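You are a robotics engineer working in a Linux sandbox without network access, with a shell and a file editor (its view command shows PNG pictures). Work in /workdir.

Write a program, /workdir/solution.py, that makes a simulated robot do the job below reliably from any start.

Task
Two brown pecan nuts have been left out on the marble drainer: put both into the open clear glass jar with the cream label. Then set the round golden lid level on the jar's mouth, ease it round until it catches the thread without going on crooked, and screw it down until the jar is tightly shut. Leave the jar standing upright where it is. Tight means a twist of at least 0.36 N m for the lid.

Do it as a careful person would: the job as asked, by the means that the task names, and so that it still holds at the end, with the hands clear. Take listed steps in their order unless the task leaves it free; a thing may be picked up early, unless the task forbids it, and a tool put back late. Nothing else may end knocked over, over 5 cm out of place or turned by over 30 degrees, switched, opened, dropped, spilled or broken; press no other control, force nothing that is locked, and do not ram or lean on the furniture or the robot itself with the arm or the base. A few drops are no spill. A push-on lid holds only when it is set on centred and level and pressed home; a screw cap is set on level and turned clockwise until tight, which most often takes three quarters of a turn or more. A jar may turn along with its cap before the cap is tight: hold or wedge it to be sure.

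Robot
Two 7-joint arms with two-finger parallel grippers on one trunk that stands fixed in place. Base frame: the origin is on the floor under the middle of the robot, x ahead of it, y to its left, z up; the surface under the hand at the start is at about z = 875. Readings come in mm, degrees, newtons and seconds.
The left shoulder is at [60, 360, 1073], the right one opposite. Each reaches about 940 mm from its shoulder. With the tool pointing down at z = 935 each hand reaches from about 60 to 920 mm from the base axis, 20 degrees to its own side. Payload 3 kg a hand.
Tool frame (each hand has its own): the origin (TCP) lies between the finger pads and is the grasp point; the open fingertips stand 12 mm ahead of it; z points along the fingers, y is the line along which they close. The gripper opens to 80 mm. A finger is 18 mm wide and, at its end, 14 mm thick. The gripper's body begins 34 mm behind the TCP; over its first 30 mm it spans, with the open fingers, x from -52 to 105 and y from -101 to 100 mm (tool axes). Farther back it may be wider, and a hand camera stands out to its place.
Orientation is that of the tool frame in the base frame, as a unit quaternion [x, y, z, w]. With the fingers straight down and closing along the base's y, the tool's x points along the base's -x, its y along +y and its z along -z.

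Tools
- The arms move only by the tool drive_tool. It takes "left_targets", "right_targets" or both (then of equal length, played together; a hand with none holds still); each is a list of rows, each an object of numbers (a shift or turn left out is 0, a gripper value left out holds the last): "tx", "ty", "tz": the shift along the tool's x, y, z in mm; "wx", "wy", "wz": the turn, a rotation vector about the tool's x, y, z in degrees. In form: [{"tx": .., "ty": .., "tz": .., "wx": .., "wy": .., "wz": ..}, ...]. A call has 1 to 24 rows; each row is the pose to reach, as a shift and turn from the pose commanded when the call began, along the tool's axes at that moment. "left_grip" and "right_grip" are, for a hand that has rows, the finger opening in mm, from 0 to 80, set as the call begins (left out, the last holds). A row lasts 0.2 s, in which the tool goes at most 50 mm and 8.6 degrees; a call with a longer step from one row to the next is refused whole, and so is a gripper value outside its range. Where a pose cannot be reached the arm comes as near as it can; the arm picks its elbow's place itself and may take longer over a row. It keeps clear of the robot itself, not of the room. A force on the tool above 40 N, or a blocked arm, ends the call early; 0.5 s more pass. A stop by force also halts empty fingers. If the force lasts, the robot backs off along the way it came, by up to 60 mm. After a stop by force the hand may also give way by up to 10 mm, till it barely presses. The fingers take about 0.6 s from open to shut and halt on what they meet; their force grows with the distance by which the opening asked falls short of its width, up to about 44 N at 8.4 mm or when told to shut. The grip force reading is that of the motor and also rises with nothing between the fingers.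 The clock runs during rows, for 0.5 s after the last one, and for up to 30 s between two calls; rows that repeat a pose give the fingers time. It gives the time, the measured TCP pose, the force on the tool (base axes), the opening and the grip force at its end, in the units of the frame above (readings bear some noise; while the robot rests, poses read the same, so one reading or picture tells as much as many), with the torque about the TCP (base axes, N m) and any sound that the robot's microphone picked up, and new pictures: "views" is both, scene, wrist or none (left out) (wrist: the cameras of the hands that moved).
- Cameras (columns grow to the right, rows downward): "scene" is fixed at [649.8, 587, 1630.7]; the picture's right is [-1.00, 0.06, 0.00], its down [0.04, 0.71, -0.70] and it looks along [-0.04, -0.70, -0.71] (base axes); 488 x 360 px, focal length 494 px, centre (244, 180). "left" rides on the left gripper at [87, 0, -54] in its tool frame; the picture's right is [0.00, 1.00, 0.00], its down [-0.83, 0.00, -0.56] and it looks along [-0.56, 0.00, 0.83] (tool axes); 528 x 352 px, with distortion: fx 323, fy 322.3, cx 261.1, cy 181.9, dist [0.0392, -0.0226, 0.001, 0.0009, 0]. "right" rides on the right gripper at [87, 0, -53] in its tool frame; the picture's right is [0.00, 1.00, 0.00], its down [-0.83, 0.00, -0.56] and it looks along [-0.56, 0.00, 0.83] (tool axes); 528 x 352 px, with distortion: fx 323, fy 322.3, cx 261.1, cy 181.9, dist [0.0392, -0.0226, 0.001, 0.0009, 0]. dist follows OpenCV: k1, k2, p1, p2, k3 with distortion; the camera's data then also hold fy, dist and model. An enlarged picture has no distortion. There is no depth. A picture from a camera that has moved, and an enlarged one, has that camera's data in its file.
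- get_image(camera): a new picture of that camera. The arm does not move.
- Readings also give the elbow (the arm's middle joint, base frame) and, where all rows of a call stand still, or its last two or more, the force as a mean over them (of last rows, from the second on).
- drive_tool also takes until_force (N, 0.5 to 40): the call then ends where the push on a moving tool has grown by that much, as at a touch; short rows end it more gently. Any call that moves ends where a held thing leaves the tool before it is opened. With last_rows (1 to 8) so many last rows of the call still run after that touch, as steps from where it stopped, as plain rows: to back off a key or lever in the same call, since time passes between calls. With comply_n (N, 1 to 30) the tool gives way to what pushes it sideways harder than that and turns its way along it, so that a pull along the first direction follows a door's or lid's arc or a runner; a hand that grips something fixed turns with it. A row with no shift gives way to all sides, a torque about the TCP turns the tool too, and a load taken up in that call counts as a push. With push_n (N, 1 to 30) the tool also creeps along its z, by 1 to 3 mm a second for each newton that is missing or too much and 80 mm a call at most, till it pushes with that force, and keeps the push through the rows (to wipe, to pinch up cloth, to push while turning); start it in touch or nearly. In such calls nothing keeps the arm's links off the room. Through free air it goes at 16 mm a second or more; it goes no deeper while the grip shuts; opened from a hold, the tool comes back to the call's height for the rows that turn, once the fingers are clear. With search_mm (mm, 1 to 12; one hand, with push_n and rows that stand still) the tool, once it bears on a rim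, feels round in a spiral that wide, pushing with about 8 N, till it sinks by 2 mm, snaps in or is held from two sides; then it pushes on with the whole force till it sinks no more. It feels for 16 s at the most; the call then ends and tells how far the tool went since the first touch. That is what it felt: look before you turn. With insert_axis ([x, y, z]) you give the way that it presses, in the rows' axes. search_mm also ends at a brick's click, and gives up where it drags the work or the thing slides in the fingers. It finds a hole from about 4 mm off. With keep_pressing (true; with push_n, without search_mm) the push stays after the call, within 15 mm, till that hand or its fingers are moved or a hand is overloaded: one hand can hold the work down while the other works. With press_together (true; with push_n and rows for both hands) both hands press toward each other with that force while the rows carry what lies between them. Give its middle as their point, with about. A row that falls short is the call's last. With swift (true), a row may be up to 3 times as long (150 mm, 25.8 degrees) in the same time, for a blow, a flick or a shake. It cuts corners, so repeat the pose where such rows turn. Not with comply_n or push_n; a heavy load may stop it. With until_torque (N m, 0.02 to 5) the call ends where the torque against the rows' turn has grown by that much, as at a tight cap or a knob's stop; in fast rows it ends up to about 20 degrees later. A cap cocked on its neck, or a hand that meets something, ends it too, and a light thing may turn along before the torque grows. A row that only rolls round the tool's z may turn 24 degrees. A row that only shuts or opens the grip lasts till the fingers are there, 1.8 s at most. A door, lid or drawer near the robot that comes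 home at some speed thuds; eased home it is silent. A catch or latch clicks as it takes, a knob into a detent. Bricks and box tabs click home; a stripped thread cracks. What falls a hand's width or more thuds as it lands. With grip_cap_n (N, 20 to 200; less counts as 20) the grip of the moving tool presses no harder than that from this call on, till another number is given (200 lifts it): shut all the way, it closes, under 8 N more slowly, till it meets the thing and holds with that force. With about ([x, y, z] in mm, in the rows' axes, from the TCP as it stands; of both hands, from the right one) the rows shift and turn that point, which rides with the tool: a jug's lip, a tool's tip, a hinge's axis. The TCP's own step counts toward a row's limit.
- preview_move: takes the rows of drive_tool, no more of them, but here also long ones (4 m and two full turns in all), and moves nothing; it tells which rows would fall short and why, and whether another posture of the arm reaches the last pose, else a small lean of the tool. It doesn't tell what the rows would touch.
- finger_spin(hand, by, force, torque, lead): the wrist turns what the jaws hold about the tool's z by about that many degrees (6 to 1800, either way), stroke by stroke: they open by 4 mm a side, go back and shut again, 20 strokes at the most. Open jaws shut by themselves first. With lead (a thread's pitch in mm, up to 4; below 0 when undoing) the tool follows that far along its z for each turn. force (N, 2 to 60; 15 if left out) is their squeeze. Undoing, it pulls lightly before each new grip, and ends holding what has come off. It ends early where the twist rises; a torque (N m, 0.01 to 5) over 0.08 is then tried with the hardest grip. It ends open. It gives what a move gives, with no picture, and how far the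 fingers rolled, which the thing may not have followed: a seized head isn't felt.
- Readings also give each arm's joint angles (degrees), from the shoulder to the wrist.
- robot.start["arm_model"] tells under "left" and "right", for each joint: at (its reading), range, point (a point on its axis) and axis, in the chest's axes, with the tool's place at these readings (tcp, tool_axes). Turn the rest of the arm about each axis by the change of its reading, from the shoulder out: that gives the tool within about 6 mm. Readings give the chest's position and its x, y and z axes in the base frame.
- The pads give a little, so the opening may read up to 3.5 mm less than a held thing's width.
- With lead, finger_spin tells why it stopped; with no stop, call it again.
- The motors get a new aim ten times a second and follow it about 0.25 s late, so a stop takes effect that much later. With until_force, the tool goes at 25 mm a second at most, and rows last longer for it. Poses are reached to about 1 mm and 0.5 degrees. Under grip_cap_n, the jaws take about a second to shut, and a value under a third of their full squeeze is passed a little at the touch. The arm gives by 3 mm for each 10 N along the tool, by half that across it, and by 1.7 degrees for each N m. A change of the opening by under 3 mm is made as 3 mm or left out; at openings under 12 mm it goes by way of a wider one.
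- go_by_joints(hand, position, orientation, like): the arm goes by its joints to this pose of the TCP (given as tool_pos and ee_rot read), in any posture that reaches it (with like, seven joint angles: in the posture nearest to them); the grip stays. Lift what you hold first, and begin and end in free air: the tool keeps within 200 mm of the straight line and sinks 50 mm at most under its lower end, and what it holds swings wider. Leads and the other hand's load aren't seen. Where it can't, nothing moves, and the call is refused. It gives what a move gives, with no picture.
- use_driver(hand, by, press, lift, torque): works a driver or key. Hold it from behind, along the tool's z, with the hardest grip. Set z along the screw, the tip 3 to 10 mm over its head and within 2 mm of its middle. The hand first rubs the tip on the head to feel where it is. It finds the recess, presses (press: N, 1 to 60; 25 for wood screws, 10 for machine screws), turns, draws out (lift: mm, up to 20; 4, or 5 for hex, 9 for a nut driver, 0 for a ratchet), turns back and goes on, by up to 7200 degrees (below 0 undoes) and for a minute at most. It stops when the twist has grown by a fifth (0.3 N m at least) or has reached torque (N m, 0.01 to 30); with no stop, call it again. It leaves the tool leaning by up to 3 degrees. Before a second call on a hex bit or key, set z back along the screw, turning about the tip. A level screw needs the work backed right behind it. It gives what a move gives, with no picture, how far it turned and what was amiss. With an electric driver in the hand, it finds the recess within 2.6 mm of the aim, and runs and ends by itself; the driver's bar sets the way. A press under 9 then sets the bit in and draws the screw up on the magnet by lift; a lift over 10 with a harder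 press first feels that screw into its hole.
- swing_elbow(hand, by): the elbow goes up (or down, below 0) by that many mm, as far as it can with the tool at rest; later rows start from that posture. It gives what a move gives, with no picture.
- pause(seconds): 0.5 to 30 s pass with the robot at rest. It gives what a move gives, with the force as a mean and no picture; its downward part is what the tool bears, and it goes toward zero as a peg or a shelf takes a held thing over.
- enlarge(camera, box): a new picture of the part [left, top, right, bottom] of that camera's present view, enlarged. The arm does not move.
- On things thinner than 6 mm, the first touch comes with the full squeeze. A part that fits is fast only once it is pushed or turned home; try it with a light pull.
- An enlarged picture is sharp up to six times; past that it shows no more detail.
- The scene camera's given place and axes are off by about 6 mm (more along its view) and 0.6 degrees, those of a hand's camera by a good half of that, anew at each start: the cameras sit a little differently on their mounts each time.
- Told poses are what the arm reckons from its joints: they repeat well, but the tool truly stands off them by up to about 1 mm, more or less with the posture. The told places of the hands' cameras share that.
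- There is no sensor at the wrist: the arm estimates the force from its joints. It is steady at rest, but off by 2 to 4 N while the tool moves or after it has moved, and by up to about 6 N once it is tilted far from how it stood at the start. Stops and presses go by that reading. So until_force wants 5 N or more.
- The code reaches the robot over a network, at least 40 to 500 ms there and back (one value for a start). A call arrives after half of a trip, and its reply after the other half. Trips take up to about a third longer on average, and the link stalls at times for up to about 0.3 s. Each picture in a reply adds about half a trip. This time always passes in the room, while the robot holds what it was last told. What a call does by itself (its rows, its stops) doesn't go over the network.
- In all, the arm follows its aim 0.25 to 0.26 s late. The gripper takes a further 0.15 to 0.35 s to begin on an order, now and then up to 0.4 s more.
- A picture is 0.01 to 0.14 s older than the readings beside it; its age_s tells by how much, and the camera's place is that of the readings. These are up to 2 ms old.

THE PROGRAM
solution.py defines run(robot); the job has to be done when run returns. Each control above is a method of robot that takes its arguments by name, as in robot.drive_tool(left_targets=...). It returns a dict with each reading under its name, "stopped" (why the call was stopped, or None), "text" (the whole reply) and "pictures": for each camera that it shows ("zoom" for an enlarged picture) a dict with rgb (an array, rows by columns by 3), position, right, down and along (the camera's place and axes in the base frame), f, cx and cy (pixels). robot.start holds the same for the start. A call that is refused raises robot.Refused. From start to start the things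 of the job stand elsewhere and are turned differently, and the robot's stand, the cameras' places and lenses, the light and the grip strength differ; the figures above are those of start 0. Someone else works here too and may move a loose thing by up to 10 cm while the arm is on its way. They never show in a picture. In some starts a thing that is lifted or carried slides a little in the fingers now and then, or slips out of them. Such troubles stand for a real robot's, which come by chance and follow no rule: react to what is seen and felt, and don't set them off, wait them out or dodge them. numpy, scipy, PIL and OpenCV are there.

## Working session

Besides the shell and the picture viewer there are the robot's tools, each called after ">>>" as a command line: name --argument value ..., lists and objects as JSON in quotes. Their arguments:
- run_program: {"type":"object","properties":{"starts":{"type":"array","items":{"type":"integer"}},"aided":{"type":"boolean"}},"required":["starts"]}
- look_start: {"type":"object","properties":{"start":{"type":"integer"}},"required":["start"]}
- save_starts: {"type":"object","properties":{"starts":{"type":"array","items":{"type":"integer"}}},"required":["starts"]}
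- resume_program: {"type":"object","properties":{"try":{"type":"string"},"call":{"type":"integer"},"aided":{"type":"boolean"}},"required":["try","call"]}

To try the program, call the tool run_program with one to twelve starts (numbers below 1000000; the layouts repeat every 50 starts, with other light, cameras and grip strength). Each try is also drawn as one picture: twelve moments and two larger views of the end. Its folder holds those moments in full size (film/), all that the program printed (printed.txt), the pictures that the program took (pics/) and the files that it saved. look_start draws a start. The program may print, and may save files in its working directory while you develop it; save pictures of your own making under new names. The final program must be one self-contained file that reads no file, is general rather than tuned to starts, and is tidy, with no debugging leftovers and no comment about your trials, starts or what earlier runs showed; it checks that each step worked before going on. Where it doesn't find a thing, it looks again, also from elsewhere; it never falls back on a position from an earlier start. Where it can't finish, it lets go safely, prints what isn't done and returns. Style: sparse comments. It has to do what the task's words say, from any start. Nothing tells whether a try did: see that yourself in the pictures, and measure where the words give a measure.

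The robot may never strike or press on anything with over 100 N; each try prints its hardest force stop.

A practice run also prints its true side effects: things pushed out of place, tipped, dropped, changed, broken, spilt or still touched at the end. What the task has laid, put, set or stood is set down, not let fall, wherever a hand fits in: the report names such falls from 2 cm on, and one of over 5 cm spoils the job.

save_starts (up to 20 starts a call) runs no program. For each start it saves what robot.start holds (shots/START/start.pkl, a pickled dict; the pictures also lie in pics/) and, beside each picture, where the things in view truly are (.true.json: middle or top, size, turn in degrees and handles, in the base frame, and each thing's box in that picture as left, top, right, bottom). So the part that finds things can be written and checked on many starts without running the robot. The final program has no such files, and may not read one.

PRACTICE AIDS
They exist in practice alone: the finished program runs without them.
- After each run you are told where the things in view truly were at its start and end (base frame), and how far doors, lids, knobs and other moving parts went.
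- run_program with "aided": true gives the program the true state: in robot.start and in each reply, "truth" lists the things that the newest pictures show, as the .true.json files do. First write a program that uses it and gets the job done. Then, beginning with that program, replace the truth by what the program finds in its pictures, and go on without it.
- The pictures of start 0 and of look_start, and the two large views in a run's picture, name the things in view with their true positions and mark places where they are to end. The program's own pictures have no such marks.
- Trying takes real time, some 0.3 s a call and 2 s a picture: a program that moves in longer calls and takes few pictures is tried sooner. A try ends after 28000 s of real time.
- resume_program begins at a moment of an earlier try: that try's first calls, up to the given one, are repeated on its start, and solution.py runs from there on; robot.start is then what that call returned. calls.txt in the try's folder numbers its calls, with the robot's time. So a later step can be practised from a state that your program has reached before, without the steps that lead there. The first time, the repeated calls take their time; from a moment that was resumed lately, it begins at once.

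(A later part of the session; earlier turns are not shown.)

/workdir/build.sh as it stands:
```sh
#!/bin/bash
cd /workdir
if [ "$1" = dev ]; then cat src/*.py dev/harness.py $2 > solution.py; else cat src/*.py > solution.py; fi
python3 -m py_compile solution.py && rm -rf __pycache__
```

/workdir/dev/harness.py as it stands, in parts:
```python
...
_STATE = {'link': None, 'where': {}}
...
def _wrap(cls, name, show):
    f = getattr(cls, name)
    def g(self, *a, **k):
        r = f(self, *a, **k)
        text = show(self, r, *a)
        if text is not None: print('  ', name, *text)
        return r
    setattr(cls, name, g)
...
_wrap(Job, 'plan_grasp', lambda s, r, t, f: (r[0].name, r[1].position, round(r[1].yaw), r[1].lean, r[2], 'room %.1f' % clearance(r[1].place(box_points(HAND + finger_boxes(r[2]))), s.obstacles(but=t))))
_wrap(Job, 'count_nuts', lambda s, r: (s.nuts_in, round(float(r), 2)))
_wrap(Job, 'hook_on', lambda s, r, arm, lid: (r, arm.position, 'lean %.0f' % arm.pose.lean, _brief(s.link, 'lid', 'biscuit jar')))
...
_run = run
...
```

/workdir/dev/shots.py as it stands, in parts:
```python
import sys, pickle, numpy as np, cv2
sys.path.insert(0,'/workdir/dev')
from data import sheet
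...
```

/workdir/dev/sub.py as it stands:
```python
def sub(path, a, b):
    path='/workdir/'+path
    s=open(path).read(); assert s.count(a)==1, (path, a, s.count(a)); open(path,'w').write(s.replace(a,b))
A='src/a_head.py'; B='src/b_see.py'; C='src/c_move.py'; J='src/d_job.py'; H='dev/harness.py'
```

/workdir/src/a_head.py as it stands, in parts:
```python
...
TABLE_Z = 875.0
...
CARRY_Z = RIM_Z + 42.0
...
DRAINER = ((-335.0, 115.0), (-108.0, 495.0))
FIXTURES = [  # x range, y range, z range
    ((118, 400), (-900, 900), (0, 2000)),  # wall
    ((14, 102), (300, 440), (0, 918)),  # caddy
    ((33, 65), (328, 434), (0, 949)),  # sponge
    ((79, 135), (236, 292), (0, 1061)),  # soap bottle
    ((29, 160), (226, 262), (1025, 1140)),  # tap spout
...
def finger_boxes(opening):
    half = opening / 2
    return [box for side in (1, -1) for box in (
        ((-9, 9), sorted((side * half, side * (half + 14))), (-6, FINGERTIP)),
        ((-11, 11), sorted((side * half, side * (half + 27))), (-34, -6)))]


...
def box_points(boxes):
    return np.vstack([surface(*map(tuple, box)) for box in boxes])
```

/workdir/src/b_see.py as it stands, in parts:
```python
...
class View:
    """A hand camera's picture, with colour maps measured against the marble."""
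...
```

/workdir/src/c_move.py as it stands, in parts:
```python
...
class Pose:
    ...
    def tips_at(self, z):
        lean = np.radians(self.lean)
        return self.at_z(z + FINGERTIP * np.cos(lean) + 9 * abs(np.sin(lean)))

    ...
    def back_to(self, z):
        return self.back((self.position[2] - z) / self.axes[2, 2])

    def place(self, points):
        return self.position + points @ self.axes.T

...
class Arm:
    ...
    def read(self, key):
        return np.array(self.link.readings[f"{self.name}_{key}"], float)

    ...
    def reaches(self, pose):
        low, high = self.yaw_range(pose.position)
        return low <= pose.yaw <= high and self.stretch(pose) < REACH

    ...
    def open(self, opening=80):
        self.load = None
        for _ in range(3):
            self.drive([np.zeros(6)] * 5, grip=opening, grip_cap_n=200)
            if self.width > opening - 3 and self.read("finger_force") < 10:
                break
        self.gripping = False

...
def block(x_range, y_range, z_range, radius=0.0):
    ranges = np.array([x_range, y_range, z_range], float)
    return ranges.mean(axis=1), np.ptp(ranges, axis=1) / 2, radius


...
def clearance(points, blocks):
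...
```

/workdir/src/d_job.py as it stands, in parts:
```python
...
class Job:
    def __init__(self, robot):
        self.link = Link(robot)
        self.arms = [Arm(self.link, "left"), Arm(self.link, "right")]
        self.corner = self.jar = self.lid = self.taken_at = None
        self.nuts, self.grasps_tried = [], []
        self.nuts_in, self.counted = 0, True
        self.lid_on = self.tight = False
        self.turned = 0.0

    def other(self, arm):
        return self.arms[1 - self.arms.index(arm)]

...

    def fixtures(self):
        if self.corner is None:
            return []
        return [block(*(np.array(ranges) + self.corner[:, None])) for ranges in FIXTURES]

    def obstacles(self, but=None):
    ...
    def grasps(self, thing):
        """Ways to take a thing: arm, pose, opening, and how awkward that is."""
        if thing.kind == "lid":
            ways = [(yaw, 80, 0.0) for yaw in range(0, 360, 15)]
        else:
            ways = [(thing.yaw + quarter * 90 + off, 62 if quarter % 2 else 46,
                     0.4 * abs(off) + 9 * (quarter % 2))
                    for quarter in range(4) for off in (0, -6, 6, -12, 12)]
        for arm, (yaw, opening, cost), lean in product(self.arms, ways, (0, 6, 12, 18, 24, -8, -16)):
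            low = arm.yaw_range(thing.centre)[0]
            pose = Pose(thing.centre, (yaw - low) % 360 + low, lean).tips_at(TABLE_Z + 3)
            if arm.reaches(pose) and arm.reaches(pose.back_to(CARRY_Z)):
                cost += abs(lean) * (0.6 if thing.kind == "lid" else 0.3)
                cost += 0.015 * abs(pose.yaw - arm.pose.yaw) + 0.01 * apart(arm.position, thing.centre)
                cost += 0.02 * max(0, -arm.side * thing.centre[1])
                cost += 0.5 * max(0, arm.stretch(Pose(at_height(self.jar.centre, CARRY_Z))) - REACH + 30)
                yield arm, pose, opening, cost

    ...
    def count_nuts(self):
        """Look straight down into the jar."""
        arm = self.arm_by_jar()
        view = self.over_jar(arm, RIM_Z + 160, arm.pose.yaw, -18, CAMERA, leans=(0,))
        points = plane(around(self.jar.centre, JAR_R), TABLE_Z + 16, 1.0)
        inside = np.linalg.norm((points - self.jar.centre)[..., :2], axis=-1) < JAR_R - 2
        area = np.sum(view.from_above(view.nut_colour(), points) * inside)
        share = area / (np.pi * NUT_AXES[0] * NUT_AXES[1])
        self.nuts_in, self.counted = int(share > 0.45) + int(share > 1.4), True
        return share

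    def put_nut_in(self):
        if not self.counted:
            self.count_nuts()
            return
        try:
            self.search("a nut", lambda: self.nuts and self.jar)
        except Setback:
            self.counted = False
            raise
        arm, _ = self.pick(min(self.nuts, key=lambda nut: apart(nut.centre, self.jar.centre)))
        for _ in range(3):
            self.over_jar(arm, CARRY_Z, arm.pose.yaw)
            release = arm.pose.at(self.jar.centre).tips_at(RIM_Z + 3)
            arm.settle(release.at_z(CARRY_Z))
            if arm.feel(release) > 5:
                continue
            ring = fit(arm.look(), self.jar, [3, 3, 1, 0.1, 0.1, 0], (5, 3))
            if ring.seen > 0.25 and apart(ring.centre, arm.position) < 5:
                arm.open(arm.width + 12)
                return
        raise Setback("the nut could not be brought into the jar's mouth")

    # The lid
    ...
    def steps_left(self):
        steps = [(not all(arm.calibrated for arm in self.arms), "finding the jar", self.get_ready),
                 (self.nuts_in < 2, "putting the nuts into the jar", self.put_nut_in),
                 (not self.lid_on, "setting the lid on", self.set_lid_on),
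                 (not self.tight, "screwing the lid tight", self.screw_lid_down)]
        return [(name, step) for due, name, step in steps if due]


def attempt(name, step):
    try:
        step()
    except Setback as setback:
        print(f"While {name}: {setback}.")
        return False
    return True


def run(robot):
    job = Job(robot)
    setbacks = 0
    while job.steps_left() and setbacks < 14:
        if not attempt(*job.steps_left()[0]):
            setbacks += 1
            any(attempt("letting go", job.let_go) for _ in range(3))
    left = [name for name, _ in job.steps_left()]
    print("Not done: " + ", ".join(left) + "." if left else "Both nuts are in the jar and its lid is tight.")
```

```bash
cd /workdir && grep -E " w2[0-9]" runs/031_start19/track.txt | cut -c1-170; grep -E " w2[0-9]" runs/029_start0/track.txt | cut -c1-170;  grep -E " w2[0-9]" runs/031_start17/track.txt | cut -c1-170
```

```text
#27 t=60.0 drive r [ 513. -136.  892.] w21.4 bis(478,-42,930 y59 t2) lid(650,-20,882 y-90 t0) pec(513,-136,888 y127 t0) pec(498,103,887 y-16 t0)
#28 t=62.3 drive r [ 530. -158. 1026.] w21.1 bis(478,-42,930 y59 t2) lid(650,-20,882 y-90 t0) pec(531,-159,1017 y127 t0) pec(498,103,887 y-16 t0)
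#29 t=64.0 drive r [ 478.  -42. 1025.] w21.1 bis(478,-42,930 y59 t2) lid(650,-20,882 y-90 t0) pec(479,-44,1017 y127 t12) pec(498,103,887 y-16 t0)
#30 t=None get_i r [ 478.  -42. 1025.] w21.1 bis(478,-42,930 y59 t2) lid(650,-20,882 y-90 t0) pec(480,-44,1017 y127 t12) pec(498,103,887 y-16 t0)
#31 t=65.6 drive r [ 480.  -42. 1025.] w21.1 bis(478,-42,930 y59 t2) lid(650,-20,882 y-90 t0) pec(481,-44,1017 y127 t12) pec(498,103,887 y-16 t0)
#32 t=66.7 drive r [ 478.  -41. 1025.] w21.1 bis(478,-42,930 y59 t2) lid(650,-20,882 y-90 t0) pec(480,-43,1017 y127 t12) pec(498,103,887 y-16 t0)
#33 t=67.8 drive r [ 479.  -43. 1025.] w21.1 bis(478,-42,930 y59 t2) lid(650,-20,882 y-90 t0) pec(480,-45,1017 y127 t12) pec(498,103,887 y-16 t0)
#34 t=69.8 drive r [479. -42. 998.] w21.1 bis(478,-42,930 y59 t2) lid(650,-20,882 y-90 t0) pec(480,-43,990 y127 t12) pec(498,103,887 y-16 t0)
#35 t=None get_i r [479. -42. 998.] w21.1 bis(478,-42,930 y59 t2) lid(650,-20,882 y-90 t0) pec(480,-43,991 y127 t12) pec(498,103,887 y-16 t0)
#46 t=91.6 drive r [498. 104. 892.] w25.0 bis(478,-43,930 y59 t2) lid(650,-20,882 y-90 t0) pec(488,-50,890 y-47 t149) pec(499,103,888 y-17 t0)
#47 t=94.4 drive r [ 464.  124. 1024.] w21.1 bis(478,-43,930 y59 t2) lid(650,-20,882 y-90 t0) pec(488,-50,890 y-47 t149) pec(464,123,1015 y-31 t0)
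#48 t=96.3 drive r [ 479.  -43. 1025.] w21.1 bis(478,-43,930 y59 t2) lid(650,-20,882 y-90 t0) pec(488,-50,890 y-47 t149) pec(477,-42,1016 y-31 t16)
#49 t=None get_i r [ 479.  -43. 1025.] w21.1 bis(478,-43,930 y59 t2) lid(650,-20,882 y-90 t0) pec(488,-50,890 y-47 t149) pec(477,-41,1016 y-31 t16)
#50 t=97.8 drive r [ 479.  -43. 1025.] w21.1 bis(478,-43,930 y59 t2) lid(650,-20,882 y-90 t0) pec(488,-50,890 y-47 t149) pec(477,-41,1016 y-31 t16)
#51 t=99.8 drive r [478. -42. 997.] w21.1 bis(478,-43,930 y59 t2) lid(650,-20,882 y-90 t0) pec(488,-50,890 y-47 t149) pec(476,-40,989 y-31 t16)
#52 t=None get_i r [478. -42. 997.] w21.1 bis(478,-43,930 y59 t2) lid(650,-20,882 y-90 t0) pec(488,-50,890 y-47 t149) pec(476,-40,989 y-31 t16)
#30 t=74.1 drive r [615. -36. 890.] w21.2 bis(565,59,929 y92 t0) lid(700,-20,882 y-90 t0) pec(615,-36,888 y153 t1) pec(752,144,887 y-4 t0)
#31 t=76.5 drive r [ 614.  -36. 1025.] w21.2 bis(565,59,929 y92 t0) lid(700,-20,882 y-90 t0) pec(615,-37,1023 y153 t1) pec(752,144,887 y-4 t0)
#32 t=78.4 drive r [ 565.   58. 1025.] w21.2 bis(565,59,929 y92 t0) lid(700,-20,882 y-90 t0) pec(565,58,1022 y153 t1) pec(752,144,887 y-4 t0)
#33 t=None get_i r [ 565.   58. 1025.] w21.2 bis(565,59,929 y92 t0) lid(700,-20,882 y-90 t0) pec(566,58,1022 y153 t1) pec(752,144,887 y-4 t0)
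#34 t=81.2 drive r [565.  58. 997.] w21.2 bis(565,59,929 y92 t0) lid(700,-20,882 y-90 t0) pec(566,58,995 y153 t1) pec(752,144,887 y-4 t0)
#35 t=None get_i r [565.  58. 997.] w21.2 bis(565,59,929 y92 t0) lid(700,-20,882 y-90 t0) pec(566,58,995 y153 t1) pec(752,144,887 y-4 t0)
#51 t=116.7 drive l [752. 145. 891.] w21.2 bis(565,59,929 y92 t0) lid(700,-20,882 y-90 t0) pec(568,63,890 y153 t30) pec(752,145,888 y-2 t0)
#52 t=119.1 drive l [ 738.  145. 1025.] w21.2 bis(565,59,929 y92 t0) lid(700,-20,882 y-90 t0) pec(568,63,890 y153 t30) pec(738,145,1020 y-2 t0)
#53 t=121.2 drive l [ 565.   60. 1025.] w21.2 bis(565,59,929 y92 t0) lid(700,-20,882 y-90 t0) pec(568,63,890 y153 t30) pec(565,61,1018 y-2 t6)
#54 t=None get_i l [ 565.   60. 1025.] w21.2 bis(565,59,929 y92 t0) lid(700,-20,882 y-90 t0) pec(568,63,890 y153 t30) pec(565,61,1018 y-2 t6)
#55 t=123.3 drive l [ 565.   60. 1025.] w21.2 bis(565,59,929 y92 t0) lid(700,-20,882 y-90 t0) pec(568,63,890 y153 t30) pec(565,61,1018 y-2 t6)
#56 t=124.5 drive l [ 565.   60. 1025.] w21.2 bis(565,59,929 y92 t0) lid(700,-20,882 y-90 t0) pec(568,63,890 y153 t30) pec(565,60,1017 y-2 t6)
#57 t=126.7 drive l [565.  59. 998.] w21.2 bis(565,59,929 y92 t0) lid(700,-20,882 y-90 t0) pec(568,63,890 y153 t30) pec(565,60,990 y-2 t6)
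#58 t=None get_i l [565.  59. 998.] w21.2 bis(565,59,929 y92 t0) lid(700,-20,882 y-90 t0) pec(568,63,890 y153 t30) pec(565,60,990 y-2 t6)
#30 t=72.3 drive l [696. 160. 891.] w21.4 bis(531,126,929 y-52 t0) lid(700,-20,882 y-90 t0) pec(626,-65,887 y71 t0) pec(696,162,888 y120 t0)
#31 t=74.8 drive l [ 695.  160. 1025.] w21.1 bis(531,126,929 y-52 t0) lid(700,-20,882 y-90 t0) pec(626,-65,887 y71 t0) pec(695,162,1019 y119 t2)
#32 t=77.0 drive l [ 532.  127. 1024.] w21.1 bis(531,126,929 y-52 t0) lid(700,-20,882 y-90 t0) pec(626,-65,887 y71 t0) pec(531,129,1018 y119 t2)
#33 t=None get_i l [ 532.  127. 1024.] w21.1 bis(531,126,929 y-52 t0) lid(700,-20,882 y-90 t0) pec(626,-65,887 y71 t0) pec(532,129,1018 y119 t2)
#34 t=79.0 drive l [ 531.  125. 1025.] w21.1 bis(531,126,929 y-52 t0) lid(700,-20,882 y-90 t0) pec(626,-65,887 y71 t0) pec(531,127,1018 y119 t2)
#35 t=80.3 drive l [ 530.  126. 1024.] w21.1 bis(531,126,929 y-52 t0) lid(700,-20,882 y-90 t0) pec(626,-65,887 y71 t0) pec(530,127,1018 y119 t2)
#36 t=81.6 drive l [ 531.  125. 1026.] w21.1 bis(531,126,929 y-52 t0) lid(700,-20,882 y-90 t0) pec(626,-65,887 y71 t0) pec(531,127,1019 y119 t2)
#37 t=83.8 drive l [530. 125. 998.] w21.1 bis(531,126,929 y-52 t0) lid(700,-20,882 y-90 t0) pec(626,-65,887 y71 t0) pec(530,127,991 y119 t2)
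#38 t=None get_i l [530. 125. 998.] w21.1 bis(531,126,929 y-52 t0) lid(700,-20,882 y-90 t0) pec(626,-65,887 y71 t0) pec(530,127,991 y119 t2)
#50 t=109.1 drive l [625. -67. 891.] w21.1 bis(531,126,929 y-52 t0) lid(700,-20,882 y-90 t0) pec(626,-65,888 y71 t0) pec(535,136,890 y115 t30)
#51 t=111.5 drive l [ 625.  -66. 1024.] w21.1 bis(531,126,929 y-52 t0) lid(700,-20,882 y-90 t0) pec(627,-65,1021 y71 t0) pec(535,136,890 y115 t30)
#52 t=113.9 drive l [ 531.  125. 1026.] w21.1 bis(531,126,929 y-52 t0) lid(700,-20,882 y-90 t0) pec(532,126,1020 y71 t1) pec(535,136,890 y115 t30)
#53 t=None get_i l [ 531.  125. 1026.] w21.1 bis(531,126,929 y-52 t0) lid(700,-20,882 y-90 t0) pec(532,126,1020 y71 t1) pec(535,136,890 y115 t30)
#54 t=116.1 drive l [ 531.  125. 1025.] w21.1 bis(531,126,929 y-52 t0) lid(700,-20,882 y-90 t0) pec(532,126,1019 y71 t1) pec(535,136,890 y115 t30)
#55 t=118.2 drive l [531. 125. 999.] w21.1 bis(531,126,929 y-52 t0) lid(700,-20,882 y-90 t0) pec(532,126,992 y71 t1) pec(535,136,890 y115 t30)
#56 t=None get_i l [531. 125. 999.] w21.1 bis(531,126,929 y-52 t0) lid(700,-20,882 y-90 t0) pec(532,126,993 y71 t1) pec(535,136,890 y115 t30)
```

```bash
cd /workdir && cat > /tmp/ed.py <<'EOF'
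import sys; sys.path.insert(0,'/workdir/dev')
from sub import *
sub(J,"        self.nuts_in, self.counted = 0, True\n","        self.nuts_in, self.nuts_expected, self.counted = 0, 0, True\n")
sub(J,'''        except Setback:
            self.counted = False
            raise
''','''        except Setback:
            # A nut that was let go in the mouth, and lies nowhere else, is hidden under the other.
            if self.nuts_expected > self.nuts_in > 0:
                self.nuts_in = self.nuts_expected
                return
            self.counted = False
            raise
''')
sub(J,'''                arm.open(arm.width + 12)
                return
''','''                arm.open(arm.width + 12)
                self.nuts_expected = self.nuts_in + 1
                return
''')
sub(J,'''        self.nuts_in, self.counted = int(share > 0.45) + int(share > 1.4), True
        return share
''','''        self.nuts_in, self.counted = int(share > 0.45) + int(share > 1.4), True
''')
sub(J,'''        if not self.counted:
            self.count_nuts()
            return
''','''        if not self.counted:
            return self.count_nuts()
''')
sub(H,"_wrap(Job, 'count_nuts', lambda s, r: (s.nuts_in, round(float(r), 2)))","_wrap(Job, 'count_nuts', lambda s, r: (s.nuts_in, round(float(_STATE['share']), 2)))\n_fa = View.from_above\ndef _fa2(self, image, points):\n    r = _fa(self, image, points)\n    if _sys._getframe(1).f_code.co_name == 'count_nuts': _STATE['share'] = np.sum(r * _sys._getframe(1).f_locals['inside']) / (np.pi * 220)\n    return r\nView.from_above = _fa2")
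sub(A,"FIXTURES = [","CLOTH = ((0, 115), (0, 265), (0, 881))\nFIXTURES = [")
sub(J,'''    def fixtures(self):
        if self.corner is None:
            return []
        return [block(*(np.array(ranges) + self.corner[:, None])) for ranges in FIXTURES]
''','''    def fixtures(self, boxes=FIXTURES):
        if self.corner is None:
            return []
        return [block(*(np.array(ranges) + self.corner[:, None])) for ranges in boxes]
''')
sub(J,'''            if arm.reaches(pose) and arm.reaches(pose.back_to(CARRY_Z)):
''','''            if clearance(pose.place(box_points(finger_boxes(opening))), self.fixtures([CLOTH])) < 2:
                pose, cost = pose.tips_at(TABLE_Z + 7), cost + 14
            if arm.reaches(pose) and arm.reaches(pose.back_to(CARRY_Z)):
''')
sub(J,'''                 (not self.tight, "screwing the lid tight", self.screw_lid_down)]
''','''                 (not self.tight, "screwing the lid tight", self.screw_lid_down),
                 (self.jar is None, "seeing that the jar stands upright", self.find_jar)]
''')
s=open('/workdir/'+J).read()
a=s.index('def attempt(name, step):')
s=s[:a]+'''def attempt(name, step):
    """Take a step; gives what went wrong, if anything."""
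    try:
        step()
    except Setback as setback:
        print(f"While {name}: {setback}.")
        return str(setback)
    return None


def run(robot):
    job = Job(robot)
    troubles = []
    while job.steps_left() and len(troubles) < 14 and troubles[-4:] != troubles[-1:] * 4 + [None] * (not troubles):
        trouble = attempt(*job.steps_left()[0])
        if trouble:
            troubles.append(trouble)
            all(attempt("letting go", job.let_go) for _ in range(3))
    left = [name for name, _ in job.steps_left()]
    print("Not done: " + ", ".join(left) + "." if left else "Both nuts are in the jar and its lid is tight.")
'''
s=s.replace('''    while job.steps_left() and len(troubles) < 14 and troubles[-4:] != troubles[-1:] * 4 + [None] * (not troubles):
        trouble = attempt(*job.steps_left()[0])
        if trouble:
            troubles.append(trouble)
            all(attempt("letting go", job.let_go) for _ in range(3))
''','''    while job.steps_left():
        trouble = attempt(*job.steps_left()[0])
        if trouble:
            troubles.append(trouble)
            for _ in range(3):
                if not attempt("letting go", job.let_go):
                    break
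            if troubles.count(trouble) > 5 or len(troubles) > 14:
                break
''')
open('/workdir/'+J,'w').write(s)
EOF
python3 /tmp/ed.py
cat > dev/e19.py <<'EOF'

# Pretend that things were moved: spoil the program's belief at chosen moments.
_main = run
def body(robot):
    seed = int(abs(robot.start['left_tool_pos'][0] * 10 + robot.start['right_tool_pos'][1] * 70))
    rng = np.random.default_rng(seed)
    def shift():
        a = rng.uniform(0, 2 * np.pi); return rng.uniform(15, 100) * np.array([np.cos(a), np.sin(a), 0])
    used = set()
    def once(key):
        if key in used: return False
        used.add(key); return True
    _pick, _hold, _over = Job.pick, Job.hold_jar, Job.over_jar
    def pick(self, thing):
        if once(thing.kind):
            d = shift(); thing.centre = thing.centre + d; print('Spoil', thing.kind, d)
        r = _pick(self, thing)
        if once('jar' + thing.kind):
            d = shift(); self.jar.centre = self.jar.centre + d; print('Spoil jar with', thing.kind, d)
        return r
    def hold(self, arm):
        if once('hold'):
            d = shift(); self.jar.centre = self.jar.centre + d; print('Spoil jar before hold', d)
        return _hold(self, arm)
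    Job.pick, Job.hold_jar = pick, hold
    _run(robot)
def run(robot): _main(robot, body)
EOF
./build.sh dev dev/e19.py
```

```text
(no output)
```

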